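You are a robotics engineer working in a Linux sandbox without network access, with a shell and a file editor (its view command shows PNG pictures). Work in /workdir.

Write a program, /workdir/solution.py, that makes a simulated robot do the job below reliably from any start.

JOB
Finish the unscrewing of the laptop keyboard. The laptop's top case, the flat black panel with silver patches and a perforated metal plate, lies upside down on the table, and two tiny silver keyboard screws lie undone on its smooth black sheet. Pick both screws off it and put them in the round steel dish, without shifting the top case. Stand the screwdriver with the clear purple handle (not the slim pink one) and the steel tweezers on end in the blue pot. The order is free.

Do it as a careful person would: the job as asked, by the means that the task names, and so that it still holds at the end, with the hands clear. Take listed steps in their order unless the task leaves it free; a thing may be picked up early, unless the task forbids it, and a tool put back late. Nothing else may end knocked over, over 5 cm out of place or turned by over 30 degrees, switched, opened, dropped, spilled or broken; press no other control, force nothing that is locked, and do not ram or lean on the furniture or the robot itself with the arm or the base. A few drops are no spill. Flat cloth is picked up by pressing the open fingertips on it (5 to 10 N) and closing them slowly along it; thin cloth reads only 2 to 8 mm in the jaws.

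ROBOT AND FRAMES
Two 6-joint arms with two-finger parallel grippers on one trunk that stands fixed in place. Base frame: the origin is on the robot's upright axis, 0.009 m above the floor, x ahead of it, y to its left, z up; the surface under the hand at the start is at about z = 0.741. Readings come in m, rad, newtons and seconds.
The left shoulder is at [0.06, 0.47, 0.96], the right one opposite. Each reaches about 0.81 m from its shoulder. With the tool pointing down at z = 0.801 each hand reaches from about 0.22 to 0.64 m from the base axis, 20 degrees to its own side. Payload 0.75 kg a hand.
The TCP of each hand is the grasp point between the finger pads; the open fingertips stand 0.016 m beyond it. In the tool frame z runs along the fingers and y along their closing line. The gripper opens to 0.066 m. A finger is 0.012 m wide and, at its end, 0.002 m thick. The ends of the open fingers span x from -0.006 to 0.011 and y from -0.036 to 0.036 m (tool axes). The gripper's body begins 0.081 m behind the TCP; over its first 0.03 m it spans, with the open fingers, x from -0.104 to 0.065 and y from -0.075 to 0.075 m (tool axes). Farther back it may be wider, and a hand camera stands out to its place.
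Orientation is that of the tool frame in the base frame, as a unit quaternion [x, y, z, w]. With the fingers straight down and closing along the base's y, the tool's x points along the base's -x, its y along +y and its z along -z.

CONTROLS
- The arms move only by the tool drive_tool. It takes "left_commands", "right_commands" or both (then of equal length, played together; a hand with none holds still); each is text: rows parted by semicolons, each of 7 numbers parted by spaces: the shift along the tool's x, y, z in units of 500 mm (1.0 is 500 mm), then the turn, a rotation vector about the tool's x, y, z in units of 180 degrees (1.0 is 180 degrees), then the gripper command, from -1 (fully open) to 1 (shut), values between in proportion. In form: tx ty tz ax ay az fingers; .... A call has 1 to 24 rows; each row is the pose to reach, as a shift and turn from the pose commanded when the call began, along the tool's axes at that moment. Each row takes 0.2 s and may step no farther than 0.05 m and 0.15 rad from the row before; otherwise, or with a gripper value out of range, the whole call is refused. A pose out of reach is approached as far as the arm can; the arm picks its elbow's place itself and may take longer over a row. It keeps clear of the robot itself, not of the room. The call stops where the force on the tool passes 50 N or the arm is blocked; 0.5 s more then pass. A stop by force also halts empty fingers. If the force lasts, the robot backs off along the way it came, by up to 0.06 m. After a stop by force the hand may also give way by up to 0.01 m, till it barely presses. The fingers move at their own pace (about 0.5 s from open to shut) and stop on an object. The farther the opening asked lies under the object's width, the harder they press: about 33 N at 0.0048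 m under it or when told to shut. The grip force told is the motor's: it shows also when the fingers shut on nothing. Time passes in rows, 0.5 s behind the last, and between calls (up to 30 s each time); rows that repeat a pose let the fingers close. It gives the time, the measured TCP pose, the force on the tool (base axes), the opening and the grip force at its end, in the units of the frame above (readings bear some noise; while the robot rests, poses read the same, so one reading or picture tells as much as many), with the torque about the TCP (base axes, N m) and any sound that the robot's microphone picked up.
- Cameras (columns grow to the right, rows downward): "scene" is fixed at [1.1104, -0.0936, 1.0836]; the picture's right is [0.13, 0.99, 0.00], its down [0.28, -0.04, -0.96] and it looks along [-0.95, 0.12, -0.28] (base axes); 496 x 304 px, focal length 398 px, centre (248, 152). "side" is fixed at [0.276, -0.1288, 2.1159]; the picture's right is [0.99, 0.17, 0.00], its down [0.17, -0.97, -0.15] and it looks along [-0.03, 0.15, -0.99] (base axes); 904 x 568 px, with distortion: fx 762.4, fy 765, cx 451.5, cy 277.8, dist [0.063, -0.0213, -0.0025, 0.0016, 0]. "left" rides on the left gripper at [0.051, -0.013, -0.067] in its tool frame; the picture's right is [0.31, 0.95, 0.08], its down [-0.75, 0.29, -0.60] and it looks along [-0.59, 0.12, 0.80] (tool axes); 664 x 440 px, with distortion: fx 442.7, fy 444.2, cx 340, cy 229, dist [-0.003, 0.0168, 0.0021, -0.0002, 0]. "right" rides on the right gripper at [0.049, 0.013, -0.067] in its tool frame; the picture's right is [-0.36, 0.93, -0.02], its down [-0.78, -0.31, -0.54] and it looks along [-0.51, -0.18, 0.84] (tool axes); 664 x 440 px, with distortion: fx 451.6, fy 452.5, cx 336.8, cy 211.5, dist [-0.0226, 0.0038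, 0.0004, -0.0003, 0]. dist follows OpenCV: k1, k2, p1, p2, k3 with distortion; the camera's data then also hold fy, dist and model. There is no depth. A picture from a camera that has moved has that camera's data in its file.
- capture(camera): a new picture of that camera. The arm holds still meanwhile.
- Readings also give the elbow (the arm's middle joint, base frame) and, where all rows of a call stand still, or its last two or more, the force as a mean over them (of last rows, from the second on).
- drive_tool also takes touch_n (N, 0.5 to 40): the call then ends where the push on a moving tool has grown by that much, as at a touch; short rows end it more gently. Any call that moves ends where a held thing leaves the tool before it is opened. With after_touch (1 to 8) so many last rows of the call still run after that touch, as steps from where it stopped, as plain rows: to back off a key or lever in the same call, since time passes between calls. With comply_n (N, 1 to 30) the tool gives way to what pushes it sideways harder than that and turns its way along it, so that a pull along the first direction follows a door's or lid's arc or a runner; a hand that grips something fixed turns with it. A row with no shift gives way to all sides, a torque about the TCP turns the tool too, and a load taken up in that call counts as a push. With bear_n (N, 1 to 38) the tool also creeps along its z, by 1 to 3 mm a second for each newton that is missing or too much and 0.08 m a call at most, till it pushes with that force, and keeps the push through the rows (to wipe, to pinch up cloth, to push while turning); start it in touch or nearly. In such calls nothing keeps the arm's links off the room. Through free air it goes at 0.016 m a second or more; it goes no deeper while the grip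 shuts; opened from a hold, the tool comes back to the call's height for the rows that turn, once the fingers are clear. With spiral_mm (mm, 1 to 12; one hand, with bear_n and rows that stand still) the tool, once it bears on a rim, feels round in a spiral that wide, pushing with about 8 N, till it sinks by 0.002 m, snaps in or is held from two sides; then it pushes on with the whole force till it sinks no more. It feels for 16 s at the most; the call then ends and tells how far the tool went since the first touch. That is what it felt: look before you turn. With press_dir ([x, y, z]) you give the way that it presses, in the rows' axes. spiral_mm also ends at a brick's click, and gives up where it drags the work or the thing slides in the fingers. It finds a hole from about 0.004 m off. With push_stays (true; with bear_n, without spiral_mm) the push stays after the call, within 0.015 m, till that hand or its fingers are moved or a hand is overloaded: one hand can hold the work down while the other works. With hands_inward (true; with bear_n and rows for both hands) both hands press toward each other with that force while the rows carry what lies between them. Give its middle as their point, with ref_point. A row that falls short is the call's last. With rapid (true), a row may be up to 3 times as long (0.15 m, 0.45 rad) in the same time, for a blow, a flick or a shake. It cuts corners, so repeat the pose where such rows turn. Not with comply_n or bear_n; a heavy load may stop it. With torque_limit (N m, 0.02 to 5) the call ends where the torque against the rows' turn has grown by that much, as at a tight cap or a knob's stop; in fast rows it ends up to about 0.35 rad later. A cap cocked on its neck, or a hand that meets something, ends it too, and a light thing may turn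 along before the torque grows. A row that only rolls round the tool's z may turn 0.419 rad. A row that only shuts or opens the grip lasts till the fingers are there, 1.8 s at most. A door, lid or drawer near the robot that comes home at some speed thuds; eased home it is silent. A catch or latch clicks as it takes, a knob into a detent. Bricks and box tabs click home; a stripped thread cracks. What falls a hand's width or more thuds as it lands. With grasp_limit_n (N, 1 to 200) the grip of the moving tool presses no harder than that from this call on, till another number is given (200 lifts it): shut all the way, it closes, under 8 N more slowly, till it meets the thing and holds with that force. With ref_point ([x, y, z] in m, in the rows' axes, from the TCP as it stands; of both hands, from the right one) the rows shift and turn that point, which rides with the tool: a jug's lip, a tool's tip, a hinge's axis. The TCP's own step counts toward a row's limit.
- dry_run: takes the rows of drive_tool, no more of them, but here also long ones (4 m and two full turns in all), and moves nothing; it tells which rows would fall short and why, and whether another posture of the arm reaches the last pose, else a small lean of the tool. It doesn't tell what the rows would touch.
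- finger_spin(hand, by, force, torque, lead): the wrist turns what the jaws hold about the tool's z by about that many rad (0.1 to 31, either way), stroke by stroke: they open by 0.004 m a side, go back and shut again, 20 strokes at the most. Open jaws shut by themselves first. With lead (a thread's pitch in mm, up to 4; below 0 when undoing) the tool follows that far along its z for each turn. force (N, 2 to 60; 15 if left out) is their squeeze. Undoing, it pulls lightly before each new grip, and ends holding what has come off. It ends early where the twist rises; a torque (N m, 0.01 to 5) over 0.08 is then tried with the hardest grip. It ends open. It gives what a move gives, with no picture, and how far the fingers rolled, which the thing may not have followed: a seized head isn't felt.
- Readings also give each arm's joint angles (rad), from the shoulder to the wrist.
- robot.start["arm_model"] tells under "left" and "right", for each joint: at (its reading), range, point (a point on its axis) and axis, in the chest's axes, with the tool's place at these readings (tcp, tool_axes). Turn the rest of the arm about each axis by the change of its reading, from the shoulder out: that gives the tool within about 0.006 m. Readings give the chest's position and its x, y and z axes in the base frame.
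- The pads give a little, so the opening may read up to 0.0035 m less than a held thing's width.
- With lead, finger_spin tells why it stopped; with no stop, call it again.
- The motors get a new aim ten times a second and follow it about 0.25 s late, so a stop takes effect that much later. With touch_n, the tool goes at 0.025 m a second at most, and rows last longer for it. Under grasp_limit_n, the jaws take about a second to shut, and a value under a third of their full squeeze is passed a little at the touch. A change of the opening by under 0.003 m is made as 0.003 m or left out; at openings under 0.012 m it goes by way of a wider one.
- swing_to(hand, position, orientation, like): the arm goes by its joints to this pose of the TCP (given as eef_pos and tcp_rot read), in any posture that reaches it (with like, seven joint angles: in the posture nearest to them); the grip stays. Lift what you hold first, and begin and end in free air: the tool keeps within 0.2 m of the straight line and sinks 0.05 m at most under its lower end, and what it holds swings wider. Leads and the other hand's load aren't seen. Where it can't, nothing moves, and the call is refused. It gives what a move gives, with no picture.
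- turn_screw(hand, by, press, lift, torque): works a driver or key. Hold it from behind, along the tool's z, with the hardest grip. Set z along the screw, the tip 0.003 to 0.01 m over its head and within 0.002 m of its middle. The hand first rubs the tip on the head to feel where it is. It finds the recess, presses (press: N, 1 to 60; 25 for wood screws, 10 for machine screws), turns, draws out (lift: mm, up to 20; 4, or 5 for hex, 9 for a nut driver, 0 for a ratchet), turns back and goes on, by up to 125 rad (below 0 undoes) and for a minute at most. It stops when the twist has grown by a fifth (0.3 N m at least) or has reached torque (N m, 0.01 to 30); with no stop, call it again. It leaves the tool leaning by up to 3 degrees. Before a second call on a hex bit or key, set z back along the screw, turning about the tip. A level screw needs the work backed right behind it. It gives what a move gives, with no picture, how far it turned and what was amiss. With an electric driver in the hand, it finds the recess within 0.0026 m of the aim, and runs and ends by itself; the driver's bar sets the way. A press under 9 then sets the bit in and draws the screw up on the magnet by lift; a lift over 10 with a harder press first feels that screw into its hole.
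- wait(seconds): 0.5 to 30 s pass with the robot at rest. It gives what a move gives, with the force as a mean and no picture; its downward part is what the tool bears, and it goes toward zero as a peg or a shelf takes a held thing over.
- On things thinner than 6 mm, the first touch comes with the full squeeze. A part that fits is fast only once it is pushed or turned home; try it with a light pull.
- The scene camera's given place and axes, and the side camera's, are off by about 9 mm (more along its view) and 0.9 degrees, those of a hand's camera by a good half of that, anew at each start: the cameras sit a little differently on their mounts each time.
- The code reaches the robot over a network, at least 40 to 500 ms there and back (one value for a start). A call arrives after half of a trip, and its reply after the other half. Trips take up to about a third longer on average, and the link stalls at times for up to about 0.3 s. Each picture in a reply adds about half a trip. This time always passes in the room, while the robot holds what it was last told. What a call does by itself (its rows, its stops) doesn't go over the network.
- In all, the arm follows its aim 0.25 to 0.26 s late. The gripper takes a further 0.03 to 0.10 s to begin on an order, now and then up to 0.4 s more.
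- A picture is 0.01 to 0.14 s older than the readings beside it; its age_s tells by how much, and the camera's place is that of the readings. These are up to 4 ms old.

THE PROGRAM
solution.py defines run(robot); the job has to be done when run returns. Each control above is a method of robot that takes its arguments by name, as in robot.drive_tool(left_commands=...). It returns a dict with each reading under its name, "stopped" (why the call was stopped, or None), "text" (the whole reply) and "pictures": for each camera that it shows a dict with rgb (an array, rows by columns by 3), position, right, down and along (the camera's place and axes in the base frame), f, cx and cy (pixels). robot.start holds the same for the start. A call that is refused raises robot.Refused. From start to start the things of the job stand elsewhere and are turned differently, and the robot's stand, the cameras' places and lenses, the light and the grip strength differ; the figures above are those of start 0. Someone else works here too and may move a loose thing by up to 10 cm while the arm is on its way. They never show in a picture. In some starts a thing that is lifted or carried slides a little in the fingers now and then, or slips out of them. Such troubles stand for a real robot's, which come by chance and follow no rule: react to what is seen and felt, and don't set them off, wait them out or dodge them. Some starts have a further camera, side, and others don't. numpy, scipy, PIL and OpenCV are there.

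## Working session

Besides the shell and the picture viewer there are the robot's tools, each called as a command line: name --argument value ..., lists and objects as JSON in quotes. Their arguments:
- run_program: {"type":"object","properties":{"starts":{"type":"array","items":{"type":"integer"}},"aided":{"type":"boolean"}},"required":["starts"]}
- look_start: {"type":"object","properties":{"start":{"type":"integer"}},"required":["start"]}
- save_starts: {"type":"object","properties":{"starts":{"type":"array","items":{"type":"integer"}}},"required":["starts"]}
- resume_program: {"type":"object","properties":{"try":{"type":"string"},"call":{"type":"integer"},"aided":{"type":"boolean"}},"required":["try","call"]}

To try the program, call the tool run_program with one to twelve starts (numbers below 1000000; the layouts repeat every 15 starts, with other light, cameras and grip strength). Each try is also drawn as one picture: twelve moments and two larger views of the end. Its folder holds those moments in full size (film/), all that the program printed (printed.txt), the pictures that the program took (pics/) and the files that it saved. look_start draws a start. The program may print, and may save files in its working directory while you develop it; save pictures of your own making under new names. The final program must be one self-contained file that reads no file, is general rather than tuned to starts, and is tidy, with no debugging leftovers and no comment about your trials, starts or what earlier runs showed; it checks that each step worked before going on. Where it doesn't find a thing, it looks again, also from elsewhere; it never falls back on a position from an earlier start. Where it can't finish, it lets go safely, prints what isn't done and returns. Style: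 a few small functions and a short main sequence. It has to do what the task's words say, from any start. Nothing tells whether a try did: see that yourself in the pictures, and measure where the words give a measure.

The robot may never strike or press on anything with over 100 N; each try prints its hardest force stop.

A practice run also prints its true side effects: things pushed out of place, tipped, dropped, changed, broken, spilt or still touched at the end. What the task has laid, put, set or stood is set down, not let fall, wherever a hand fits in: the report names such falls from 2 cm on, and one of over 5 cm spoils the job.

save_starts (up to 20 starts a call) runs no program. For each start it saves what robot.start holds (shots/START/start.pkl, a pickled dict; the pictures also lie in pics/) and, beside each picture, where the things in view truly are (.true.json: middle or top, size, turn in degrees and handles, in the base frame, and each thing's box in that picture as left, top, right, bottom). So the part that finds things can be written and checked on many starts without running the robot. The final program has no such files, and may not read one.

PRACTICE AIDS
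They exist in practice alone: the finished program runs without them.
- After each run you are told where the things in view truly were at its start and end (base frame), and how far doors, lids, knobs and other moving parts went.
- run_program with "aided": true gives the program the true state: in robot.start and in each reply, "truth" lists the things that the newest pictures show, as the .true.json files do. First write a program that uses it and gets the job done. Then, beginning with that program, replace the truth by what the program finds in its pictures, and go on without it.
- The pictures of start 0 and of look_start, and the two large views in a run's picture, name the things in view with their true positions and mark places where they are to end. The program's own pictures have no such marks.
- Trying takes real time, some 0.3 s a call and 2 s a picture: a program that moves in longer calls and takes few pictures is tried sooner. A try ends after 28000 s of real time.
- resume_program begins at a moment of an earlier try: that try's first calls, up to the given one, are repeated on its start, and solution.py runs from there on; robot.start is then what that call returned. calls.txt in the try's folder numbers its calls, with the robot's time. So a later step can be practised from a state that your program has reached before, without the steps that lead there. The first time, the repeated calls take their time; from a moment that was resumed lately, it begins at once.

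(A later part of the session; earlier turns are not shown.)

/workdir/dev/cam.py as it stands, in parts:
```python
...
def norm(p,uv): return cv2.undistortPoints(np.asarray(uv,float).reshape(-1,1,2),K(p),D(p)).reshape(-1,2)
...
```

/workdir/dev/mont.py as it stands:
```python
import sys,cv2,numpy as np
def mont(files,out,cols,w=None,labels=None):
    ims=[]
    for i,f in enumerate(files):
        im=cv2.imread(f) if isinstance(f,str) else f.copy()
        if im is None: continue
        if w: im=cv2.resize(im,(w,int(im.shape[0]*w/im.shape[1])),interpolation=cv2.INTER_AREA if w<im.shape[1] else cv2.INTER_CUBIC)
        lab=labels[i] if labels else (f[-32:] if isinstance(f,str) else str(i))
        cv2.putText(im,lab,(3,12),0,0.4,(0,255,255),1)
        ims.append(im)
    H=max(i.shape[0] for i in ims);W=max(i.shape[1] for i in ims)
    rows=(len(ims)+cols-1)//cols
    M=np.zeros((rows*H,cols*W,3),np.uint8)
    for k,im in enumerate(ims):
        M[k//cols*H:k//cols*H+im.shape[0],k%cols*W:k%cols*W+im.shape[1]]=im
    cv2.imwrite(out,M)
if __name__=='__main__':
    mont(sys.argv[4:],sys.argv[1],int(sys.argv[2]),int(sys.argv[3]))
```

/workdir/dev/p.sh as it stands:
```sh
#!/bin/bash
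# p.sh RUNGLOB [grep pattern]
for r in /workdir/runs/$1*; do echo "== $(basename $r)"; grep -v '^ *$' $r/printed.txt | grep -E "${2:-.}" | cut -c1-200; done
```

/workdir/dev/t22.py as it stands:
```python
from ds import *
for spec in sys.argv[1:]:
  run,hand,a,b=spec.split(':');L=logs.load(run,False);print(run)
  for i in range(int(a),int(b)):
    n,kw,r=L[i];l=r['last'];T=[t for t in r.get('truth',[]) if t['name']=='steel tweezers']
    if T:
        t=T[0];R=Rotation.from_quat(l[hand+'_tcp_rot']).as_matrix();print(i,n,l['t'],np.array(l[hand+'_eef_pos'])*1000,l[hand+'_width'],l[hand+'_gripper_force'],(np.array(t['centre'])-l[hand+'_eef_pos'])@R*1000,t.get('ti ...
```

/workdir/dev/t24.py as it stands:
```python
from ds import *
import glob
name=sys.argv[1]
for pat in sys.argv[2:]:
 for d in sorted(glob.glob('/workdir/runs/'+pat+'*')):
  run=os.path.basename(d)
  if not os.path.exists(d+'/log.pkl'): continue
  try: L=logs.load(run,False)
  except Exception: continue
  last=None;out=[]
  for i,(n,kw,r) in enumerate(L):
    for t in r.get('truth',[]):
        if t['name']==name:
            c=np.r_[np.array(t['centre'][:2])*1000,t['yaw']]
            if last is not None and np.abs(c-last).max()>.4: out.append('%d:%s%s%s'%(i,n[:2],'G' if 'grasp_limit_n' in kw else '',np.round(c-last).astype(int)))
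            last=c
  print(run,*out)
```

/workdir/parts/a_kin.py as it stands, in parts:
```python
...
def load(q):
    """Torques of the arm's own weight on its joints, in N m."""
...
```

run_program --starts '[70,80,81,82,83,84,86,87]' --aided true

```text
start 70: the program ran to its end; ended at 497 s after 371 calls; force stops 0; side effects: none; picture: runs/021_start70/film.png
truly, at the start (base frame, m): steel screw dish middle [0.368, 0.671, 0.771], turned 59.0 degrees; clear purple screwdriver middle [0.182, 0.838, 0.765], turned -50.0 degrees; blue tool pot middle [0.417, 0.827, 0.802], turned -92.0 degrees; steel tweezers middle [0.643, 0.766, 0.76], turned 124.0 degrees; old laptop keyboard middle [0.563, 0.549, 0.763], turned -34.0 degrees; laptop top case middle [0.566, 0.556, 0.764], turned -34.0 degrees; silver foil tape middle [0.599, 0.565, 0.766], turned to -0.0 degrees (shut 0.0, open 150.0); touchpad ribbon fold middle [0.539, 0.638, 0.77], turned to -0.0 degrees (shut 0.0, open 80.0); touchpad ribbon end middle [0.531, 0.659, 0.775], turned to -0.0 degrees (shut 0.0, open 80.0); touchpad ribbon root middle [0.566, 0.632, 0.768], turned to -0.5 degrees (shut 0.0, open 80.0); keyboard ribbon root middle [0.593, 0.614, 0.771], turned to -1.8 degrees (shut 0.0, open 80.0); keyboard ribbon fold middle [0.598, 0.624, 0.776], turned to -1.6 degrees (shut 0.0, open 80.0); keyboard ribbon end middle [0.604, 0.637, 0.781], turned to -0.0 degrees (shut 0.0, open 80.0)
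truly, at the end (base frame, m): steel screw dish middle [0.369, 0.669, 0.771], turned 59.0 degrees; clear purple screwdriver middle [0.408, 0.825, 0.817], turned 40.0 degrees; blue tool pot middle [0.415, 0.828, 0.802], turned -93.0 degrees; steel tweezers middle [0.42, 0.832, 0.813], turned -142.0 degrees; old laptop keyboard middle [0.564, 0.549, 0.763], turned -33.0 degrees
truly, parts that move: silver foil tape turns from 0 (shut) to 150 (open) degrees: -0 at the start, -0 to -0 on the way, -0 at the end; touchpad ribbon fold turns from 0 (shut) to 80 (open) degrees: -0 at the start, -0.4 to -0 on the way, -0.4 at the end; touchpad ribbon end turns from 0 (shut) to 80 (open) degrees: -0 at the start, -0.1 to -0 on the way, -0.1 at the end; touchpad ribbon root turns from 0 (shut) to 80 (open) degrees: -0.5 at the start, -1 to -0.5 on the way, -1 at the end; keyboard ribbon root turns from 0 (shut) to 80 (open) degrees: -1.8 at the start, -2.4 to -1.8 on the way, -2.4 at the end; keyboard ribbon fold turns from 0 (shut) to 80 (open) degrees: -1.6 at the start, -2.3 to -1.6 on the way, -2.3 at the end; keyboard ribbon end turns from 0 (shut) to 80 (open) degrees: -0 at the start, -0.2 to -0 on the way, -0.2 at the end; laptop screen lid turns from 0 (shut) to 130 (open) degrees: 94.2 at the start, 94.2 to 94.2 on the way, 94.2 at the end

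start 80: the program ran to its end; ended at 518 s after 350 calls; force stops 0; side effects: none; picture: runs/021_start80/film.png
truly, at the start (base frame, m): steel screw dish middle [0.269, 0.144, 0.756], turned 170.0 degrees; clear purple screwdriver middle [0.287, 0.361, 0.75], turned 59.0 degrees; blue tool pot middle [0.466, 0.137, 0.787], turned 172.0 degrees; steel tweezers middle [0.536, 0.001, 0.745], turned 25.0 degrees; touchpad ribbon end middle [0.409, -0.024, 0.76], turned to -0.0 degrees (shut 0.0, open 80.0); touchpad ribbon fold middle [0.397, -0.043, 0.755], turned to -0.0 degrees (shut 0.0, open 80.0); keyboard ribbon end middle [0.437, -0.095, 0.766], turned to -0.0 degrees (shut 0.0, open 80.0); touchpad ribbon root middle [0.41, -0.069, 0.753], turned to -0.5 degrees (shut 0.0, open 80.0); keyboard ribbon fold middle [0.422, -0.098, 0.761], turned to -1.6 degrees (shut 0.0, open 80.0); keyboard ribbon root middle [0.412, -0.101, 0.756], turned to -1.8 degrees (shut 0.0, open 80.0); laptop top case middle [0.35, -0.116, 0.749], turned -85.0 degrees; old laptop keyboard middle [0.343, -0.117, 0.748], turned -85.0 degrees; silver foil tape middle [0.377, -0.136, 0.751], turned to -0.0 degrees (shut 0.0, open 150.0); tweezer leaf middle [0.531, -0.001, 0.75], turned to -0.0 degrees (shut 0.0, open 3.0); right laptop speaker middle [0.554, 0.283, 0.751], turned -97.0 degrees; hard drive middle [0.615, 0.25, 0.751], turned -97.0 degrees
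truly, at the end (base frame, m): steel screw dish middle [0.269, 0.142, 0.756], turned 170.0 degrees; clear purple screwdriver middle [0.472, 0.132, 0.802], turned 168.0 degrees; blue tool pot middle [0.466, 0.137, 0.787], turned 172.0 degrees; steel tweezers middle [0.475, 0.138, 0.802], turned -131.0 degrees
truly, parts that move: touchpad ribbon end turns from 0 (shut) to 80 (open) degrees: -0 at the start, -0.1 to -0 on the way, -0.1 at the end; touchpad ribbon fold turns from 0 (shut) to 80 (open) degrees: -0 at the start, -0.5 to -0 on the way, -0.5 at the end; keyboard ribbon end turns from 0 (shut) to 80 (open) degrees: -0 at the start, -0.3 to -0 on the way, -0.3 at the end; touchpad ribbon root turns from 0 (shut) to 80 (open) degrees: -0.5 at the start, -1.1 to -0.5 on the way, -1.1 at the end; keyboard ribbon fold turns from 0 (shut) to 80 (open) degrees: -1.6 at the start, -2.5 to -1.6 on the way, -2.5 at the end; keyboard ribbon root turns from 0 (shut) to 80 (open) degrees: -1.8 at the start, -2.6 to -1.8 on the way, -2.6 at the end; silver foil tape turns from 0 (shut) to 150 (open) degrees: -0 at the start, -0 to -0 on the way, -0 at the end; tweezer leaf turns from 0 (shut) to 3 (open) degrees: -0 at the start, -0 to 0.1 on the way, -0 at the end

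start 81: the program ran to its end; ended at 401 s after 300 calls; force stops 0; side effects: none; picture: runs/021_start81/film.png
truly, at the start (base frame, m): steel screw dish middle [0.469, -0.595, 0.769], turned -99.0 degrees; clear purple screwdriver middle [0.726, -0.58, 0.763], turned -21.0 degrees; blue tool pot middle [0.511, -0.768, 0.801], turned 94.0 degrees; steel tweezers middle [0.356, -0.941, 0.759], turned -108.0 degrees
truly, at the end (base frame, m): steel screw dish middle [0.469, -0.595, 0.769], turned -99.0 degrees; clear purple screwdriver middle [0.506, -0.758, 0.816], turned -27.0 degrees; blue tool pot middle [0.511, -0.767, 0.801], turned 94.0 degrees; steel tweezers middle [0.52, -0.773, 0.812], turned 149.0 degrees
truly, parts that move: touchpad ribbon fold turns from 0 (shut) to 80 (open) degrees: -0 at the start, -0.5 to -0 on the way, -0.5 at the end; keyboard ribbon end turns from 0 (shut) to 80 (open) degrees: -0 at the start, -0.3 to -0 on the way, -0.3 at the end; touchpad ribbon root turns from 0 (shut) to 80 (open) degrees: -0.5 at the start, -1 to -0.5 on the way, -1 at the end; keyboard ribbon fold turns from 0 (shut) to 80 (open) degrees: -1.6 at the start, -2.4 to -1.6 on the way, -2.4 at the end; keyboard ribbon root turns from 0 (shut) to 80 (open) degrees: -1.8 at the start, -2.5 to -1.8 on the way, -2.5 at the end; tweezer leaf turns from 0 (shut) to 3 (open) degrees: -0 at the start, -0 to 0.6 on the way, -0 at the end; silver foil tape turns from 0 (shut) to 150 (open) degrees: -0 at the start, -0 to -0 on the way, -0 at the end; touchpad ribbon end turns from 0 (shut) to 80 (open) degrees: -0 at the start, -0.1 to -0 on the way, -0.1 at the end

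start 82: the program ran to its end; ended at 459 s after 359 calls; force stops 0; side effects: none; picture: runs/021_start82/film.png
truly, at the start (base frame, m): steel screw dish middle [0.266, 0.159, 0.753], turned -142.0 degrees; clear purple screwdriver middle [0.321, 0.322, 0.747], turned -30.0 degrees; blue tool pot middle [0.453, 0.174, 0.784], turned -37.0 degrees; steel tweezers middle [0.548, 0.019, 0.742], turned 77.0 degrees; touchpad ribbon end middle [0.404, -0.038, 0.756], turned to -0.0 degrees (shut 0.0, open 80.0); touchpad ribbon fold middle [0.392, -0.056, 0.752], turned to -0.0 degrees (shut 0.0, open 80.0); keyboard ribbon end middle [0.43, -0.109, 0.763], turned to -0.0 degrees (shut 0.0, open 80.0); touchpad ribbon root middle [0.404, -0.082, 0.75], turned to -0.5 degrees (shut 0.0, open 80.0); keyboard ribbon fold middle [0.416, -0.112, 0.758], turned to -1.6 degrees (shut 0.0, open 80.0); keyboard ribbon root middle [0.405, -0.115, 0.753], turned to -1.8 degrees (shut 0.0, open 80.0); laptop top case middle [0.343, -0.128, 0.746], turned -87.0 degrees; old laptop keyboard middle [0.336, -0.129, 0.745], turned -87.0 degrees; silver foil tape middle [0.369, -0.148, 0.748], turned to -0.0 degrees (shut 0.0, open 150.0); tweezer leaf middle [0.547, 0.014, 0.747], turned to -0.0 degrees (shut 0.0, open 3.0); yellow-capped precision screwdriver middle [0.672, 0.025, 0.747], turned 20.0 degrees; screwdriver bit middle [0.692, 0.005, 0.743], turned 19.0 degrees
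truly, at the end (base frame, m): keyboard screw middle [0.271, 0.169, 0.747], turned 126.0 degrees; steel screw dish middle [0.268, 0.163, 0.753], turned -142.0 degrees; keyboard screw middle [0.267, 0.147, 0.747], turned -92.0 degrees; clear purple screwdriver middle [0.459, 0.17, 0.799], turned 144.0 degrees; blue tool pot middle [0.453, 0.174, 0.784], turned -37.0 degrees; steel tweezers middle [0.447, 0.152, 0.806], turned 58.0 degrees
truly, parts that move: touchpad ribbon end turns from 0 (shut) to 80 (open) degrees: -0 at the start, -0.1 to -0 on the way, -0.1 at the end; touchpad ribbon fold turns from 0 (shut) to 80 (open) degrees: -0 at the start, -0.4 to -0 on the way, -0.4 at the end; keyboard ribbon end turns from 0 (shut) to 80 (open) degrees: -0 at the start, -0.2 to -0 on the way, -0.2 at the end; touchpad ribbon root turns from 0 (shut) to 80 (open) degrees: -0.5 at the start, -0.9 to -0.5 on the way, -0.9 at the end; keyboard ribbon fold turns from 0 (shut) to 80 (open) degrees: -1.6 at the start, -2.2 to -1.6 on the way, -2.2 at the end; keyboard ribbon root turns from 0 (shut) to 80 (open) degrees: -1.8 at the start, -2.3 to -1.8 on the way, -2.3 at the end; silver foil tape turns from 0 (shut) to 150 (open) degrees: -0 at the start, -0 to -0 on the way, -0 at the end; tweezer leaf turns from 0 (shut) to 3 (open) degrees: -0 at the start, -0 to -0 on the way, -0 at the end

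start 83: the program ran to its end; ended at 530 s after 328 calls; force stops 0; side effects: none; picture: runs/021_start83/film.png
truly, at the start (base frame, m): steel screw dish middle [0.265, 0.019, 0.752], turned -94.0 degrees; clear purple screwdriver middle [0.426, 0.147, 0.746], turned -50.0 degrees; blue tool pot middle [0.442, 0.026, 0.783], turned 88.0 degrees; steel tweezers middle [0.475, -0.157, 0.741], turned -81.0 degrees; right laptop speaker middle [0.585, 0.056, 0.747], turned -95.0 degrees; touchpad ribbon end middle [0.375, -0.178, 0.756], turned to -0.0 degrees (shut 0.0, open 80.0); tweezer leaf middle [0.475, -0.152, 0.746], turned to -0.0 degrees (shut 0.0, open 3.0); touchpad ribbon fold middle [0.359, -0.193, 0.751], turned to -0.0 degrees (shut 0.0, open 80.0); left laptop speaker middle [0.603, 0.175, 0.747], turned -95.0 degrees; keyboard ribbon end middle [0.384, -0.253, 0.762], turned to -0.0 degrees (shut 0.0, open 80.0); keyboard ribbon fold middle [0.369, -0.253, 0.757], turned to -1.6 degrees (shut 0.0, open 80.0); touchpad ribbon root middle [0.364, -0.221, 0.749], turned to -0.5 degrees (shut 0.0, open 80.0); keyboard ribbon root middle [0.358, -0.253, 0.752], turned to -1.8 degrees (shut 0.0, open 80.0); old laptop keyboard middle [0.287, -0.251, 0.744], turned -100.0 degrees; silver foil tape middle [0.315, -0.277, 0.747], turned to -0.0 degrees (shut 0.0, open 150.0); laptop top case middle [0.294, -0.251, 0.745], turned -100.0 degrees
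truly, at the end (base frame, m): keyboard screw middle [0.262, 0.007, 0.746], turned 92.0 degrees; steel screw dish middle [0.265, 0.019, 0.752], turned -94.0 degrees; clear purple screwdriver middle [0.442, 0.016, 0.798], turned 130.0 degrees; blue tool pot middle [0.442, 0.026, 0.783], turned 88.0 degrees; steel tweezers middle [0.448, 0.028, 0.794], turned -133.0 degrees; keyboard ribbon end middle [0.384, -0.253, 0.761], turned to -0.3 degrees (shut 0.0, open 80.0); silver foil tape middle [0.315, -0.277, 0.747], turned to -0.0 degrees (shut 0.0, open 150.0); keyboard ribbon fold middle [0.369, -0.253, 0.757], turned to -2.5 degrees (shut 0.0, open 80.0); keyboard ribbon root middle [0.358, -0.253, 0.752], turned to -2.6 degrees (shut 0.0, open 80.0)
truly, parts that move: touchpad ribbon end turns from 0 (shut) to 80 (open) degrees: -0 at the start, -0.1 to -0 on the way, -0.1 at the end; tweezer leaf turns from 0 (shut) to 3 (open) degrees: -0 at the start, -0 to 1.3 on the way, -0 at the end; touchpad ribbon fold turns from 0 (shut) to 80 (open) degrees: -0 at the start, -0.5 to -0 on the way, -0.5 at the end; keyboard ribbon end turns from 0 (shut) to 80 (open) degrees: -0 at the start, -0.3 to -0 on the way, -0.3 at the end; keyboard ribbon fold turns from 0 (shut) to 80 (open) degrees: -1.6 at the start, -2.5 to -1.6 on the way, -2.5 at the end; touchpad ribbon root turns from 0 (shut) to 80 (open) degrees: -0.5 at the start, -1.1 to -0.5 on the way, -1.1 at the end; keyboard ribbon root turns from 0 (shut) to 80 (open) degrees: -1.8 at the start, -2.6 to -1.8 on the way, -2.6 at the end; silver foil tape turns from 0 (shut) to 150 (open) degrees: -0 at the start, -0 to -0 on the way, -0 at the end

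start 84: the program ran to its end; ended at 711 s after 545 calls; force stops 0; side effects: none; picture: runs/021_start84/film.png
truly, at the start (base frame, m): steel screw dish middle [0.36, 0.025, 0.766], turned 94.0 degrees; clear purple screwdriver middle [0.373, 0.166, 0.76], turned -145.0 degrees; blue tool pot middle [0.499, 0.167, 0.797], turned 120.0 degrees; steel tweezers middle [0.518, -0.176, 0.755], turned -81.0 degrees; touchpad ribbon end middle [0.413, -0.133, 0.769], turned to -0.0 degrees (shut 0.0, open 80.0); touchpad ribbon fold middle [0.397, -0.149, 0.765], turned to -0.0 degrees (shut 0.0, open 80.0); touchpad ribbon root middle [0.403, -0.176, 0.763], turned to -0.5 degrees (shut 0.0, open 80.0); keyboard ribbon end middle [0.423, -0.208, 0.776], turned to -0.0 degrees (shut 0.0, open 80.0); keyboard ribbon fold middle [0.408, -0.208, 0.771], turned to -1.6 degrees (shut 0.0, open 80.0); keyboard ribbon root middle [0.397, -0.208, 0.766], turned to -1.8 degrees (shut 0.0, open 80.0); old laptop keyboard middle [0.326, -0.208, 0.757], turned -99.0 degrees; laptop top case middle [0.333, -0.208, 0.759], turned -99.0 degrees; silver foil tape middle [0.355, -0.234, 0.761], turned to -0.0 degrees (shut 0.0, open 150.0); tweezer leaf middle [0.517, -0.171, 0.759], turned to -0.0 degrees (shut 0.0, open 3.0); yellow-capped precision screwdriver middle [0.673, -0.119, 0.76], turned -1.0 degrees
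truly, at the end (base frame, m): steel screw dish middle [0.357, 0.029, 0.766], turned 93.0 degrees; clear purple screwdriver middle [0.507, 0.159, 0.814], turned 180.0 degrees; blue tool pot middle [0.499, 0.168, 0.797], turned 119.0 degrees; steel tweezers middle [0.502, 0.178, 0.809], turned -154.0 degrees; silver foil tape middle [0.355, -0.234, 0.761], turned to -0.0 degrees (shut 0.0, open 150.0)
truly, parts that move: touchpad ribbon end turns from 0 (shut) to 80 (open) degrees: -0 at the start, -0 to -0 on the way, -0 at the end; touchpad ribbon fold turns from 0 (shut) to 80 (open) degrees: -0 at the start, -0.3 to -0 on the way, -0.3 at the end; touchpad ribbon root turns from 0 (shut) to 80 (open) degrees: -0.5 at the start, -0.8 to -0.5 on the way, -0.8 at the end; keyboard ribbon end turns from 0 (shut) to 80 (open) degrees: -0 at the start, -0.2 to -0 on the way, -0.2 at the end; keyboard ribbon fold turns from 0 (shut) to 80 (open) degrees: -1.6 at the start, -2.1 to -1.6 on the way, -2.1 at the end; keyboard ribbon root turns from 0 (shut) to 80 (open) degrees: -1.8 at the start, -2.3 to -1.8 on the way, -2.3 at the end; silver foil tape turns from 0 (shut) to 150 (open) degrees: -0 at the start, -0 to -0 on the way, -0 at the end; tweezer leaf turns from 0 (shut) to 3 (open) degrees: -0 at the start, -0 to 1.7 on the way, -0 at the end

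start 86: the program ran to its end; ended at 438 s after 287 calls; force stops 0; side effects: none; picture: runs/021_start86/film.png
truly, at the start (base frame, m): steel screw dish middle [0.539, -0.503, 0.77], turned 44.0 degrees; clear purple screwdriver middle [0.723, -0.276, 0.764], turned 49.0 degrees; blue tool pot middle [0.801, -0.524, 0.802], turned -101.0 degrees; steel tweezers middle [0.657, -0.718, 0.76], turned 6.0 degrees; old laptop keyboard middle [0.423, -0.702, 0.762], turned -130.0 degrees; laptop top case middle [0.429, -0.706, 0.763], turned -130.0 degrees; touchpad ribbon fold middle [0.514, -0.687, 0.77], turned to -0.0 degrees (shut 0.0, open 80.0); silver foil tape middle [0.434, -0.739, 0.765], turned to -0.0 degrees (shut 0.0, open 150.0); touchpad ribbon end middle [0.535, -0.681, 0.774], turned to -0.0 degrees (shut 0.0, open 80.0); touchpad ribbon root middle [0.505, -0.714, 0.767], turned to -0.5 degrees (shut 0.0, open 80.0)
truly, at the end (base frame, m): steel screw dish middle [0.539, -0.504, 0.77], turned 44.0 degrees; clear purple screwdriver middle [0.809, -0.524, 0.817], turned -170.0 degrees; blue tool pot middle [0.801, -0.524, 0.802], turned -101.0 degrees; steel tweezers middle [0.793, -0.52, 0.816], turned 4.0 degrees; old laptop keyboard middle [0.424, -0.701, 0.762], turned -130.0 degrees
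truly, parts that move: touchpad ribbon fold turns from 0 (shut) to 80 (open) degrees: -0 at the start, -0.5 to -0 on the way, -0.5 at the end; silver foil tape turns from 0 (shut) to 150 (open) degrees: -0 at the start, -0 to -0 on the way, -0 at the end; touchpad ribbon end turns from 0 (shut) to 80 (open) degrees: -0 at the start, -0.1 to -0 on the way, -0.1 at the end; touchpad ribbon root turns from 0 (shut) to 80 (open) degrees: -0.5 at the start, -1.1 to -0.5 on the way, -1.1 at the end; keyboard ribbon root turns from 0 (shut) to 80 (open) degrees: -1.8 at the start, -2.6 to -1.8 on the way, -2.6 at the end; keyboard ribbon fold turns from 0 (shut) to 80 (open) degrees: -1.6 at the start, -2.4 to -1.6 on the way, -2.4 at the end; keyboard ribbon end turns from 0 (shut) to 80 (open) degrees: -0 at the start, -0.3 to -0 on the way, -0.3 at the end; tweezer leaf turns from 0 (shut) to 3 (open) degrees: -0 at the start, -0 to 0.4 on the way, -0 at the end

start 87: the program ran to its end; ended at 569 s after 345 calls; force stops 0; side effects: none; picture: runs/021_start87/film.png
truly, at the start (base frame, m): steel screw dish middle [0.307, 0.041, 0.758], turned 41.0 degrees; clear purple screwdriver middle [0.49, 0.292, 0.751], turned 55.0 degrees; blue tool pot middle [0.453, 0.104, 0.789], turned -124.0 degrees; steel tweezers middle [0.544, -0.2, 0.747], turned -166.0 degrees; touchpad ribbon end middle [0.407, -0.143, 0.761], turned to -0.0 degrees (shut 0.0, open 80.0); touchpad ribbon fold middle [0.393, -0.16, 0.757], turned to -0.0 degrees (shut 0.0, open 80.0); keyboard ribbon end middle [0.422, -0.218, 0.768], turned to -0.0 degrees (shut 0.0, open 80.0); touchpad ribbon root middle [0.4, -0.187, 0.754], turned to -0.5 degrees (shut 0.0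, open 80.0); keyboard ribbon fold middle [0.407, -0.219, 0.762], turned to -1.6 degrees (shut 0.0, open 80.0); keyboard ribbon root middle [0.396, -0.22, 0.758], turned to -1.8 degrees (shut 0.0, open 80.0); old laptop keyboard middle [0.325, -0.223, 0.749], turned -96.0 degrees; laptop top case middle [0.332, -0.223, 0.751], turned -96.0 degrees; silver foil tape middle [0.355, -0.247, 0.753], turned to -0.0 degrees (shut 0.0, open 150.0); tweezer leaf middle [0.549, -0.199, 0.751], turned to -0.0 degrees (shut 0.0, open 3.0); left laptop speaker middle [0.619, 0.137, 0.753], turned -41.0 degrees; memory module middle [0.659, 0.154, 0.754], turned -41.0 degrees
truly, at the end (base frame, m): keyboard screw middle [0.308, 0.051, 0.752], turned -12.0 degrees; steel screw dish middle [0.307, 0.041, 0.758], turned 41.0 degrees; keyboard screw middle [0.305, 0.026, 0.752], turned 144.0 degrees; clear purple screwdriver middle [0.457, 0.095, 0.804], turned 138.0 degrees; blue tool pot middle [0.453, 0.104, 0.789], turned -124.0 degrees; steel tweezers middle [0.464, 0.11, 0.8], turned -120.0 degrees; silver foil tape middle [0.355, -0.247, 0.753], turned to -0.0 degrees (shut 0.0, open 150.0)
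truly, parts that move: touchpad ribbon end turns from 0 (shut) to 80 (open) degrees: -0 at the start, -0.1 to -0 on the way, -0.1 at the end; touchpad ribbon fold turns from 0 (shut) to 80 (open) degrees: -0 at the start, -0.4 to -0 on the way, -0.4 at the end; keyboard ribbon end turns from 0 (shut) to 80 (open) degrees: -0 at the start, -0.2 to -0 on the way, -0.2 at the end; touchpad ribbon root turns from 0 (shut) to 80 (open) degrees: -0.5 at the start, -1 to -0.5 on the way, -1 at the end; keyboard ribbon fold turns from 0 (shut) to 80 (open) degrees: -1.6 at the start, -2.3 to -1.6 on the way, -2.3 at the end; keyboard ribbon root turns from 0 (shut) to 80 (open) degrees: -1.8 at the start, -2.4 to -1.8 on the way, -2.4 at the end; silver foil tape turns from 0 (shut) to 150 (open) degrees: -0 at the start, -0 to -0 on the way, -0 at the end; tweezer leaf turns from 0 (shut) to 3 (open) degrees: -0 at the start, -0 to 1 on the way, -0 at the end
```

```bash
cd /workdir; dev/p.sh 021 "^[a-zA-Z]|eased|plan|width"  | tr '\n' '|' | sed 's/==/\n==/g'; echo; cd dev; python3 t24.py 'laptop top case' 021; python3 t24.py 'steel screw dish' 021; cat t9.py; python3 t9.py 021
```

```text
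== 021_start70|124/98 eased -0.1|127/99 width 3.8|152/124 eased 0.1|200/161 eased -0.1|203/162 width 3.8|229/187 eased 0.0|tweezers into the pot: the tool has been moved|280/222 plan 22.6 left 67.5 [-15.   -11.06] -0.97|312/249 width 7.7|334/268 eased 0.0|350/279 plan 0.58 left 114.5 [5. 0.] 1.0|378/299 width 7.7|REFUSED swing_to it found no way there; nothing moved|428/325 plan 0.81 left 109.5 [25.  0.] 0.91|460/349 width 9.8|Done.|
== 021_start80|150/103 eased 0.0|153/104 width 3.8|178/124 eased 3.8|193/139 eased -0.1|249/177 eased 1.5|265/192 eased 0.0|267/193 width 3.8|293/214 eased 2.7|308/229 eased -0.1|330/242 plan 0.77 right 114.5 [20.  0.] 0.94|362/262 width 7.8|REFUSED swing_to it found no way there; nothing moved|423/291 plan 1.26 left 109.5 [-10.   0.] 0.98|469/324 width 9.7|REFUSED swing_to it found no way there; nothing moved|Done.|
== 021_start81|114/91 eased 0.1|116/92 width 3.9|141/117 eased 0.2|192/159 eased 0.2|195/160 width 3.6|218/183 eased 0.1|238/196 plan 0.67 right 114.5 [0. 0.] 1.0|269/223 width 7.6|REFUSED swing_to it found no way there; nothing moved|316/250 plan 0.89 right 109.5 [25.  0.] 0.91|348/274 width 9.8|REFUSED swing_to it found no way there; nothing moved|REFUSED swing_to it found no way there; nothing moved|Done.|
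== 021_start82|142/115 eased 0.0|144/116 width 3.8|168/140 eased 6.5|180/155 eased -1.0|238/202 eased 0.0|240/203 width 3.5|268/233 eased 0.0|291/249 plan 0.82 right 114.5 [25.  0.] 0.91|317/271 width 7.5|REFUSED swing_to it found no way there; nothing moved|372/301 plan 1.42 left 109.5 [-5.   -5.71] 1.0|411/332 width 9.6|REFUSED swing_to it found no way there; nothing moved|Done.|
== 021_start83|176/114 eased 0.0|178/115 width 3.8|204/135 eased 1.6|222/151 eased 0.0|290/197 eased 0.5|293/198 width 3.8|322/220 eased 0.1|345/232 plan 0.76 right 114.5 [-5.  0.] 1.0|380/254 width 7.7|435/281 plan 1.07 left 109.5 [5. 0.] 1.0|471/303 width 9.7|REFUSED swing_to it found no way there; nothing moved|REFUSED swing_to it found no way there; nothing moved|Done.|
== 021_start84|141/119 eased 0.1|144/120 width 3.8|163/139 eased 3.1|174/153 eased 0.1|225/197 eased 0.1|228/198 width 3.8|252/223 eased -0.1|272/235 plan 1.09 right 114.5 [15.  0.] 0.97|301/257 width 7.7|STOPPED 258 stopped in row 7 (right hand): the held thing left the tool; the commanded pose is now the measured one|tweezers into the pot: stopped in row 7 (right hand): the held thing left the tool; the commanded pose is now the measured one|320/267 plan 1.41 right 114.5 [0. 0.] 1.0|348/290 width 7.7|REFUSED swing_to it found no way there; nothing moved|tweezers into the pot: a move is out of reach|tweezers into the pot: the tweezers is not where it was seen|420/330 plan 1.22 left 109.5 [ 0.   11.46] 1.0|448/351 width 9.6|REFUSED swing_to it found no way there; nothing moved|tweezers into the pot: the tool is nowhere to be seen|tweezers into the pot: the tool is nowhere to be seen|Not done: tweezers into the pot|
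== 021_start86|146/101 eased 0.3|148/102 width 3.5|173/123 eased 0.4|231/163 eased 0.3|233/164 width 3.7|258/184 eased 0.3|281/198 plan 0.8 right 114.5 [20.  0.] 0.94|310/218 width 7.7|REFUSED swing_to it found no way there; nothing moved|363/245 plan 1.84 right 109.5 [20.  0.] 0.94|393/264 width 9.7|REFUSED swing_to it found no way there; nothing moved|Done.|
== 021_start87|237/152 eased 0.0|240/153 width 3.8|267/173 eased -0.1|331/215 eased -0.1|334/216 width 3.8|361/236 eased -0.1|383/248 plan 0.89 right 114.5 [-5.  0.] 1.0|415/268 width 7.7|473/297 plan 1.29 left 109.5 [  5.   -11.41] 1.0|516/322 width 9.8|REFUSED swing_to it found no way there; nothing moved|Done.|
021_start70 99:drG[0 0 1]
021_start80
021_start81 92:drG[0 1 0] 159:dr[ 0 -1  0] 160:drG[2 1 0]
021_start82 202:dr[-1  1  0]
021_start83
021_start84
021_start86 98:dr[-1  1  0] 102:drG[1 0 0]
021_start87
021_start70 123:dr[1 0 0] 188:drG[ 0 -2  0]
021_start80 140:drG[ 0 -1  0] 230:drG[ 0 -1  0]
021_start81
021_start82 138:dr[1 1 0] 157:dr[ 0 -1  0] 233:dr[1 0 0] 234:drG[0 4 0]
021_start83 152:drG[ 0 -1  0] 219:dr[0 1 0]
021_start84 137:dr[1 1 0] 139:dr[-1  0  0] 154:drG[-4  2 -1] 219:dr[1 0 0] 221:dr[0 1 0] 222:dr[ 0 -1  0] 223:dr[1 0 0] 224:drG[-1  1  0]
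021_start86 124:drG[ 0 -1  0]
021_start87
from ds import *
import re
ims=[];ims2=[]
for d in sorted(glob.glob('/workdir/runs/%s*'%sys.argv[1])):
    run=d.split('/')[-1];L,S=seen(run,['find'])
    ends=[int(m) for m in re.findall(r'/(\d+) END',open(d+'/printed.txt').read())]
    for n,i,a,r in S:
        if i in ends:
            k=a[0];v=a[1][0]
            (ims if k is POT else ims2).append(v.sample(grid(r[0]+Z*(RIM if k is POT else .004),*[.1 if k is POT else .05]*2,.001 if k is POT else .0005),v.rgb)[0][::-1,:,::-1])
mont(ims+ims2,'/workdir/v/m.png',8)
```

View /workdir/v/m.png

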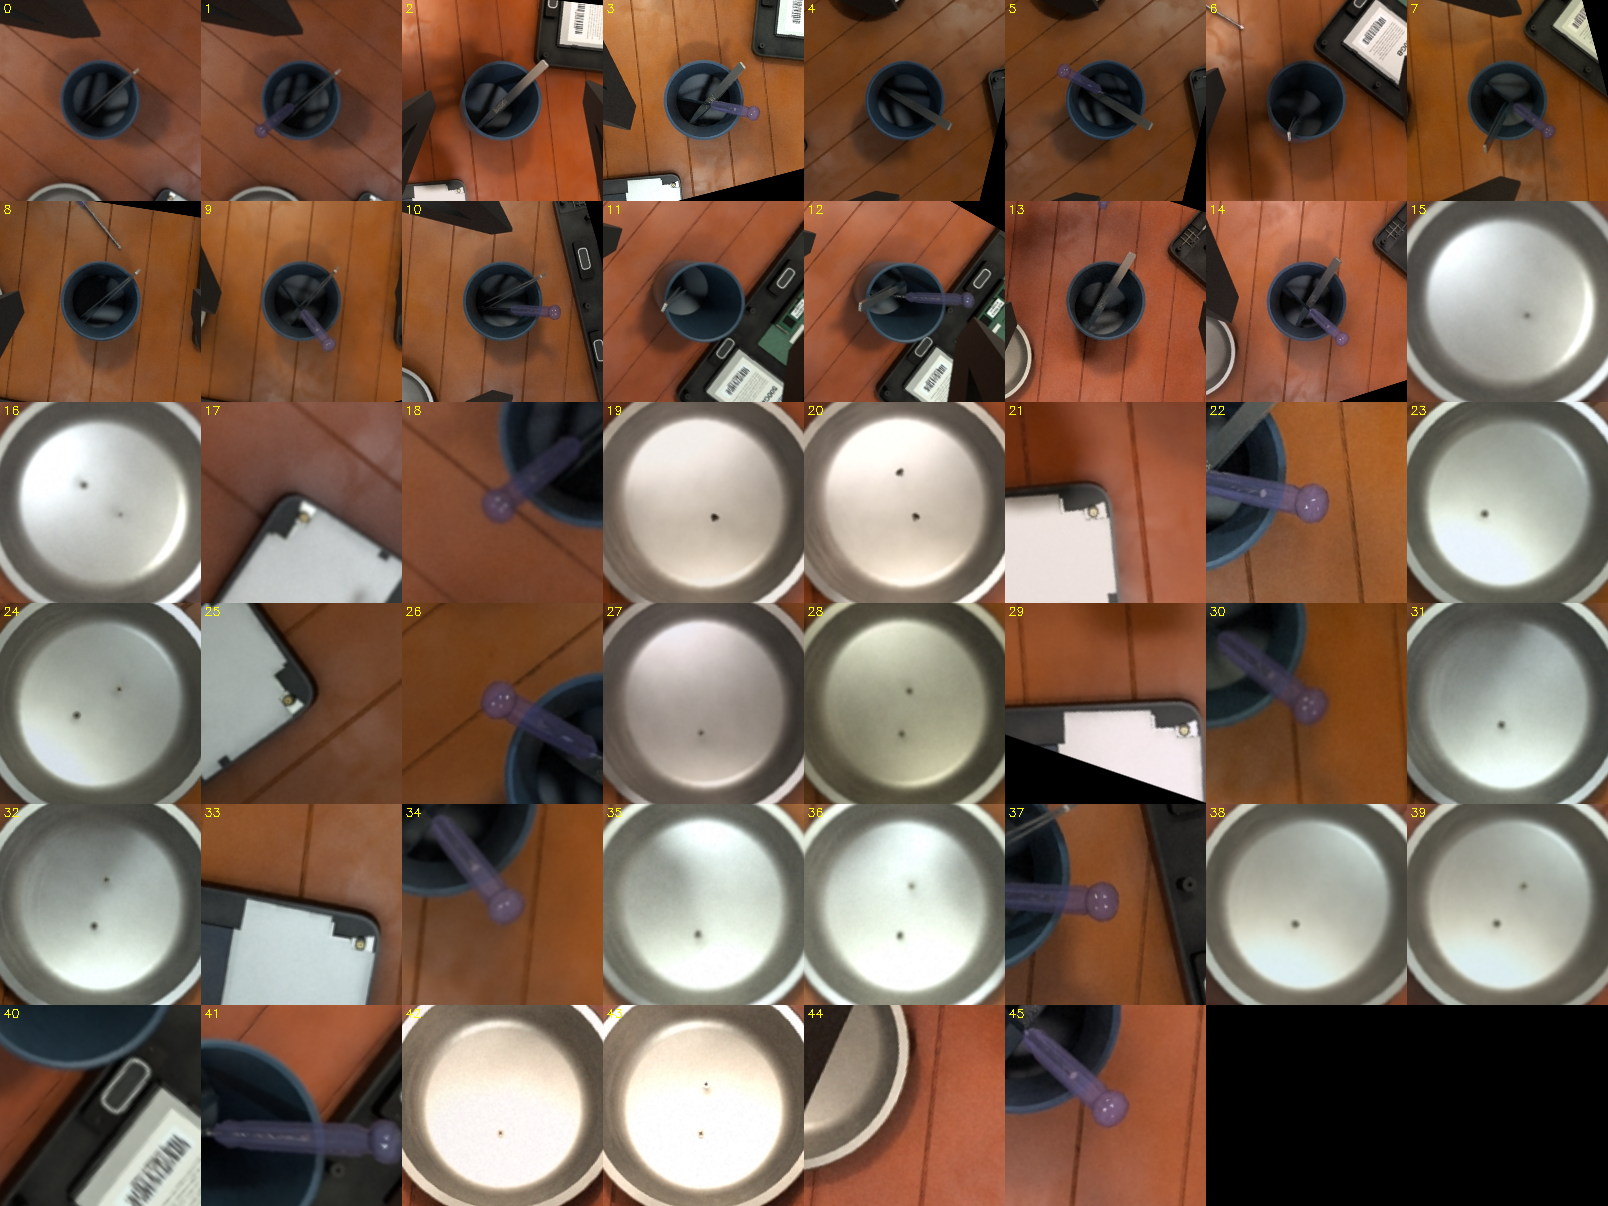

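```bash
cd /workdir; dev/p.sh 021_start84 | sed -n '/348.290/,/420.330/p'; dev/p.sh 021 "END 0" | awk '{print $3}' | tr '\n' ' '; cd dev; python3 - <<'E'
from ds import *
L=logs.load('021_start84',False)
for i in range(290,308):
    n,kw,r=L[i];print(i,n,r['last']['right_joint angles'],r['last']['right_eef_pos'],r['last']['right_width'])
E
python3 t22.py 021_start84:right:255:261
```

```text
348/290 width 7.7
REFUSED swing_to it found no way there; nothing moved
362/295 rows [ 1.05  0.92  0.67  1.87 -0.26 -1.85] [ 1.05  0.94  0.67  1.85 -0.27 -1.83]
367/299 disturbed pot 0 711 933 <499 167 797 y120.0 t0 z[0.754, 0.839]>
369/301 disturbed pot 1 711 933 <499 167 797 y120.0 t0 z[0.754, 0.839]>
372/303 disturbed pot 7 710 933 <499 167 797 y120.0 t0 z[0.754, 0.839]>
372/303 down [-0.98  0.   -0.2 ] [0.59 1.75 1.9 ] 7.7 <506 174 824 y-136.0 t78 z[0.763, 0.885]> <373 166 760 y-145.0 t2 z[0.75, 0.769]>
tweezers into the pot: a move is out of reach
385/310 locate pot [495.8 162.7 752.9] 0.0 0.37 <499 168 797 y120.0 t0 z[0.754, 0.839]>
389/313 locate tweezers [443.3 -87.3 752.9] 74.0 0.08 <501 175 808 y-149.0 t90 z[0.756, 0.859]>
393/316 locate tweezers [441.8 -81.8 752.9] 79.5 0.1 <501 175 808 y-149.0 t90 z[0.756, 0.859]>
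398/319 locate tweezers [442.3 -86.8 752.8] 79.0 0.09 <501 175 808 y-149.0 t90 z[0.756, 0.859]>
404/322 locate tweezers [324.3 -22.8 752.9] 191.5 0.1 <501 175 808 y-149.0 t90 z[0.756, 0.859]>
tweezers into the pot: the tweezers is not where it was seen
416/327 locate pot [495.3 165.2 753.2] 0.0 0.67 <499 168 797 y120.0 t0 z[0.754, 0.839]>
420/330 locate screwdriver [371.  164.6 753.2] 214.5 0.35 <373 166 760 y-145.0 t2 z[0.75, 0.769]>
 0.09 0.04  0.1 0.05  0.09 0.04  0.08 0.04  0.08 0.04  0.06  0.03 0.03  0.07 0.05 290 drive_tool [0.693, 1.038, 0.0, 0.843, -0.058, 1.241, -1.018] [0.5119, -0.1084, 0.7701] 0.0077
291 drive_tool [0.693, 0.96, 0.0, 0.853, -0.058, 1.227, -1.016] [0.5222, -0.1008, 0.8125] 0.0077
292 swing_to [0.693, 0.915, 0.0, 0.853, -0.059, 1.227, -1.014] [0.5271, -0.0972, 0.8398] 0.0077
293 swing_to [0.871, 0.918, 0.0, 0.761, 0.897, 0.487, -1.426] [0.4824, 0.1443, 0.9858] 0.0077
294 drive_tool [0.962, 0.922, 0.0, 0.716, 1.299, 0.113, -1.555] [0.4841, 0.1753, 1.0547] 0.0077
295 drive_tool [1.051, 0.922, 0.0, 0.667, 1.873, -0.26, -1.854] [0.4844, 0.1714, 1.0694] 0.0077
296 swing_to [1.051, 0.983, 0.0, 0.667, 1.841, -0.262, -1.82] [0.4874, 0.176, 1.0242] 0.0077
297 wait [1.051, 0.984, 0.0, 0.667, 1.836, -0.262, -1.819] [0.4875, 0.1761, 1.024] 0.0077
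298 drive_tool [1.054, 1.028, 0.0, 0.696, 1.689, -0.255, -1.662] [0.4857, 0.1786, 0.9825] 0.0077
299 capture [1.054, 1.028, 0.0, 0.696, 1.689, -0.255, -1.662] [0.4857, 0.1786, 0.9825] 0.0077
300 drive_tool [1.054, 1.082, 0.0, 0.723, 1.333, -0.258, -1.299] [0.4855, 0.1799, 0.9459] 0.0077
301 capture [1.054, 1.082, 0.0, 0.723, 1.333, -0.258, -1.299] [0.4855, 0.1799, 0.9459] 0.0077
302 drive_tool [1.056, 1.206, 0.0, 0.682, 1.042, -0.288, -0.995] [0.4854, 0.1823, 0.8845] 0.0077
303 capture [1.056, 1.206, 0.0, 0.682, 1.042, -0.288, -0.995] [0.4854, 0.1823, 0.8845] 0.0077
304 drive_tool [1.056, 1.206, 0.0, 0.684, 1.023, -0.288, -0.979] [0.4853, 0.1828, 0.8856] 0.0227
305 drive_tool [1.056, 1.206, 0.0, 0.684, 0.995, -0.288, -0.948] [0.4847, 0.1835, 0.8866] 0.0659
306 swing_to [1.054, 1.162, 0.0, 0.684, 1.0, -0.288, -0.951] [0.4864, 0.1852, 0.9206] 0.0659
307 swing_to [1.08, 0.997, 0.0, 0.719, 0.175, 0.262, -1.595] [0.4116, 0.209, 0.9514] 0.0659
021_start84
255 drive_tool 297.6 [ 505.9 -112.9  772.5] 0.0262 0.0 [56.17 -2.01 35.71] 0 [0.754, 0.756] []
256 drive_tool 298.4 [ 506.  -112.8  772.5] 0.0262 0.3 [56.25 -1.9  35.73] 0 [0.754, 0.756] []
257 drive_tool 300.9 [ 504.9 -112.9  772.3] 0.0077 23.2 [56.75  1.01 35.63] 0 [0.754, 0.756] []
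258 drive_tool 303.5 [ 512.4 -105.8  809.3] 0.0006 0.1 [46.18  3.08 68.46] 0 [0.754, 0.756] []
259 drive_tool 305.3 [ 512.2 -106.   809.3] 0.0054 0.1 [45.92  2.77 68.5 ] 0 [0.754, 0.756] []
260 drive_tool 307.3 [521.  -97.6 865.8] 0.0054 0.1 [ 46.18  26.67 119.41] 0 [0.754, 0.756] []
```

```bash
cd /workdir/dev; python3 - <<'E'
from ds import *
L=logs.load('021_start84',False)
print([j['range'] for j in L[0][2]['arm_model']['right']['joints']] if 'joints' in L[0][2]['arm_model']['right'] else L[0][2]['arm_model']['right'].keys())
E
cat > t26.py <<'E'
from ds import *
name=sys.argv[1]
for pat in sys.argv[2:]:
 for d in sorted(glob.glob('/workdir/runs/'+pat+'*')):
  run=os.path.basename(d)
  try: L=logs.load(run,False)
  except Exception: continue
  for i,(n,kw,r) in enumerate(L):
    if kw.get('grasp_limit_n')==25:
        h='left' if 'left_commands' in kw else 'right';P=[];W=[]
        if (r[h+'_width']>.0086)!=('screwdriver' in name): continue
        for n2,kw2,r2 in L[i:]:
            if kw2.get('grasp_limit_n')==200: break
            T=[t for t in r2.get('truth',[]) if t['name']==name]
            if n2!='capture':
              W.append(r2[h+'_width']*1000)
              if T: P.append((np.array(T[0]['centre'])-r2[h+'_eef_pos'])@Rotation.from_quat(r2[h+'_tcp_rot']).as_matrix()*1000)
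        print(run[:3],run[9:],'w%.1f-%.1f'%(min(W),max(W)),*np.round(np.linalg.norm(np.diff(P,axis=0),axis=1)).astype(int) if len(P)>1 else [])
E
python3 t26.py 'clear purple screwdriver' 013 016 017 018 021 | paste - - ; echo; python3 t26.py 'steel tweezers' 013 016 017 018 021 | paste - -
```

```text
dict_keys(['at', 'range', 'point', 'axis', 'slides', 'tcp', 'tool_axes'])
013 60 w9.2-9.2 1 1 2 1 2 1 2 5 1 1 1 1 1	013 61 w9.6-9.6 2 1 4 4 1 1 1 0 0 0 0 0 1 1 1 1 0 1 1 0 0 1 0 1 1 1 1 1 0 1 0
013 61 w9.6-9.6 1 1 5 5 1 1 1 1 1 1 1 1 1 1 1 1 1 1 1 0 0 1 0 0 1 1 0 0 0	013 61 w9.6-9.6 1 1 5 5 1 1 0 1 1 0 0 1 0 1 1 0 1 0 1 1 1 1 1 1 1 1 1 1 0 1 0 0
013 61 w9.6-9.6 0 1 4 4 1 1 0 1 1 0 1 1 1 1 1 0 1 1 1 1 1 0 0 0 1	013 61 w9.6-9.6 1 1 4 5 1 1 0 0 0 0 1 1 1 1 1 0 1 0 1 1 1 1 1 1 0 1 0 0
013 61 w9.6-9.6 1 2 5 5 0 0 1 1 1 1 1 1 0 1 1 1 1 0 1 1 1 1 1 0 0 0 0	013 61 w9.6-9.6 1 1 5 5 1 1 1 1 1 1 1 1 1 1 1 1 1 1 1 1 0 1 0 0 0 1
013 61 w9.6-9.6 1 1 4 6 8 11 2 0 1 1 1	013 62 w9.5-9.5 1 1 1 1 2 1 1 0 1 1 1
013 63 w9.6-9.6 1 0 6 7 1 0 1 1 1	013 64 w9.8-9.8 1 1 3 1 3 2 1 1 1 1 1
013 65 w9.7-9.7 1 1 2 3 8 1 1 1 1 1	013 66 w9.6-9.6 0 1 1 2 1 1 1 1 1 1
013 67 w9.7-9.7 1 1 11 8 4 1 1 1 1	016 28 w9.7-9.9 1 1 5 6 1 0 1 1 0
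016 64 w9.5-9.8 1 1 2 2 3 2 0 1 1 2	016 68 w9.8-9.8 1 2 2 6 3 5 1 1 1 1 0
016 70 w9.5-9.5 1 1 4 7 1 1 1 1 1	016 71 w9.5-9.5 0 1 12 10 13 1 0 1 2 1
016 75 w9.7-9.7 1 1 3 3 3 4 0 0 1 1 1	016 76 w9.5-9.9 2 1 8 14 2 0 1 1 2
016 78 w9.5-9.5 0 1 6 10 1 0 1 1 1	017 28 w9.7-9.7 1 1 5 6 0 1 1 1 1
017 64 w9.5-9.5 1 1 4 3 2 0 1 2 2	017 71 w9.5-9.5 1 1 5 9 1 0 0 1 2
017 73 w9.8-9.8 1 1 6 5 1 1 0 1 1	018 25 w9.6-9.8 0 1 5 8 2 1 1 1 1
018 55 w9.5-9.5 1 1 5 8 2 1 1 1 2	018 70 w9.5-9.8 1 1 6 8 2 1 1 1 2
021 70 w9.5-9.8 1 1 5 8 1 0 1 1 1	021 80 w9.7-9.7 1 1 4 5 13 1 0 1 1 1
021 81 w9.5-9.8 1 1 1 3 3 2 1 0 0 1 1	021 82 w9.6-9.6 1 2 7 9 25 1 0 2 0 2
021 83 w9.7-9.7 1 0 3 3 3 4 0 0 1 1 1	021 84 w9.6-9.9 1 1 5 8 0 1 1 11
021 86 w9.7-9.7 1 1 6 10 1 1 0 1 1	021 87 w9.6-9.8 0 1 2 2 1 1 1 1 1 1

013 60 w7.8-7.8 1 0 5 5 1 1 1 1 1	013 61 w7.8-7.8 1 1 3 5 0 1 1 1 1
013 62 w7.5-7.5 1 1 6 7 1 0 0 1 1	013 63 w7.5-7.8 1 2 10 6 10 2 1 0 1 1
013 64 w7.7-7.7 1 1 23 13 23 1 0 1 1 1	013 65 w7.4-7.4 1 1 4 5 0 0 1 0 1
013 65 w0.0-0.0	013 66 w7.7-7.7 1 1 3 1 2 1 0 0 1 1
013 67 w7.7-7.7 1 1 15 12 16 4 1 1 2 2	016 28 w0.0-0.0
016 28 w0.0-0.0	016 28 w0.0-0.0
016 64 w7.7-7.7 2 1 21 36 3 0 1 1 1	016 68 w7.6-7.6 0 1 5 7 0 0 1 1 1
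016 70 w0.0-5.9 36	016 70 w0.0-0.0
016 70 w5.6-5.6 1 1 4 6 1 1 2 1	016 75 w7.6-7.8 1 1 4 3 5 1 1 1 1 0
016 76 w7.5-7.8 0 1 3 7 1 0 1 1 1	016 78 w7.7-7.7 1 1 10 6 9 1 1 1 1 1
017 28 w7.7-7.7 2 0 7 1 0 1 0 1 1 1 1 1 1 1 1 1 0 0 0 0 0	017 28 w7.7-7.7 1 1 5 8 1 0 1 1 2
017 64 w7.7-7.7 1 1 14 33 1 0 0 1 0	017 71 w7.7-7.7 2 0 13 11 15 0 1 1 1 3
017 73 w7.6-7.6 1 1 7 1 1 1 1 1 1 0 0 1 1 1 1 1 1 0 1 1 1 1 1 0 0 1 1	017 73 w0.0-7.6 1 1 57
018 25 w7.7-7.9 1 1 6 3 3 1 0 1 1 2	018 55 w7.7-7.7 1 1 1 1 0 1 1 1 1 1 0 0 1 1 1 1 0 0 0 0
018 55 w7.7-7.7 1 1 5 4 4 0 0 1 1 1	018 70 w0.0-7.7 1 70
018 70 w0.0-7.3 1 53	018 70 w7.7-7.7 1 1 2 0 0 1 1 1 0 0 0 1 1 1 1 0 1 1 0 0 1
018 70 w7.7-7.7 1 1 5 5 4 1 0 1 0 2	021 70 w7.7-7.7 1 1 2 0 1 1 0 1 1 1 0 1 1 1 1 1 0 1 1
021 70 w7.7-7.7 0 1 5 4 4 1 1 1 1 1	021 80 w7.8-7.8 1 1 4 5 1 0 1 0 1
021 81 w7.6-7.8 2 1 3 1 2 0 0 1 1 0	021 82 w7.5-7.5 1 1 13 10 15 1 1 1 2 3
021 83 w7.7-7.7 1 1 5 7 1 0 1 1 1	021 84 w0.6-7.7 35
021 84 w7.7-7.7 1 1 13 5 6 1 0 1 2 2	021 86 w7.7-7.7 1 1 13 11 13 0 0 0 1 2
021 87 w7.7-7.7 0 1 5 8 1 1 1 1 2	
```

```bash
cd /workdir/dev; python3 - <<'E'
from ds import *
L=logs.load('021_start84',False)
print(L[0][2]['arm_model']['right']['range'])
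E
```

```text
[[-3.05433, 3.05433], [-1.81514, 1.22173], [0.0, 0.0], [0.03491, 3.10669], [-3.05433, 3.05433], [-1.8326, 2.19911], [-3.05433, 3.05433]]
```

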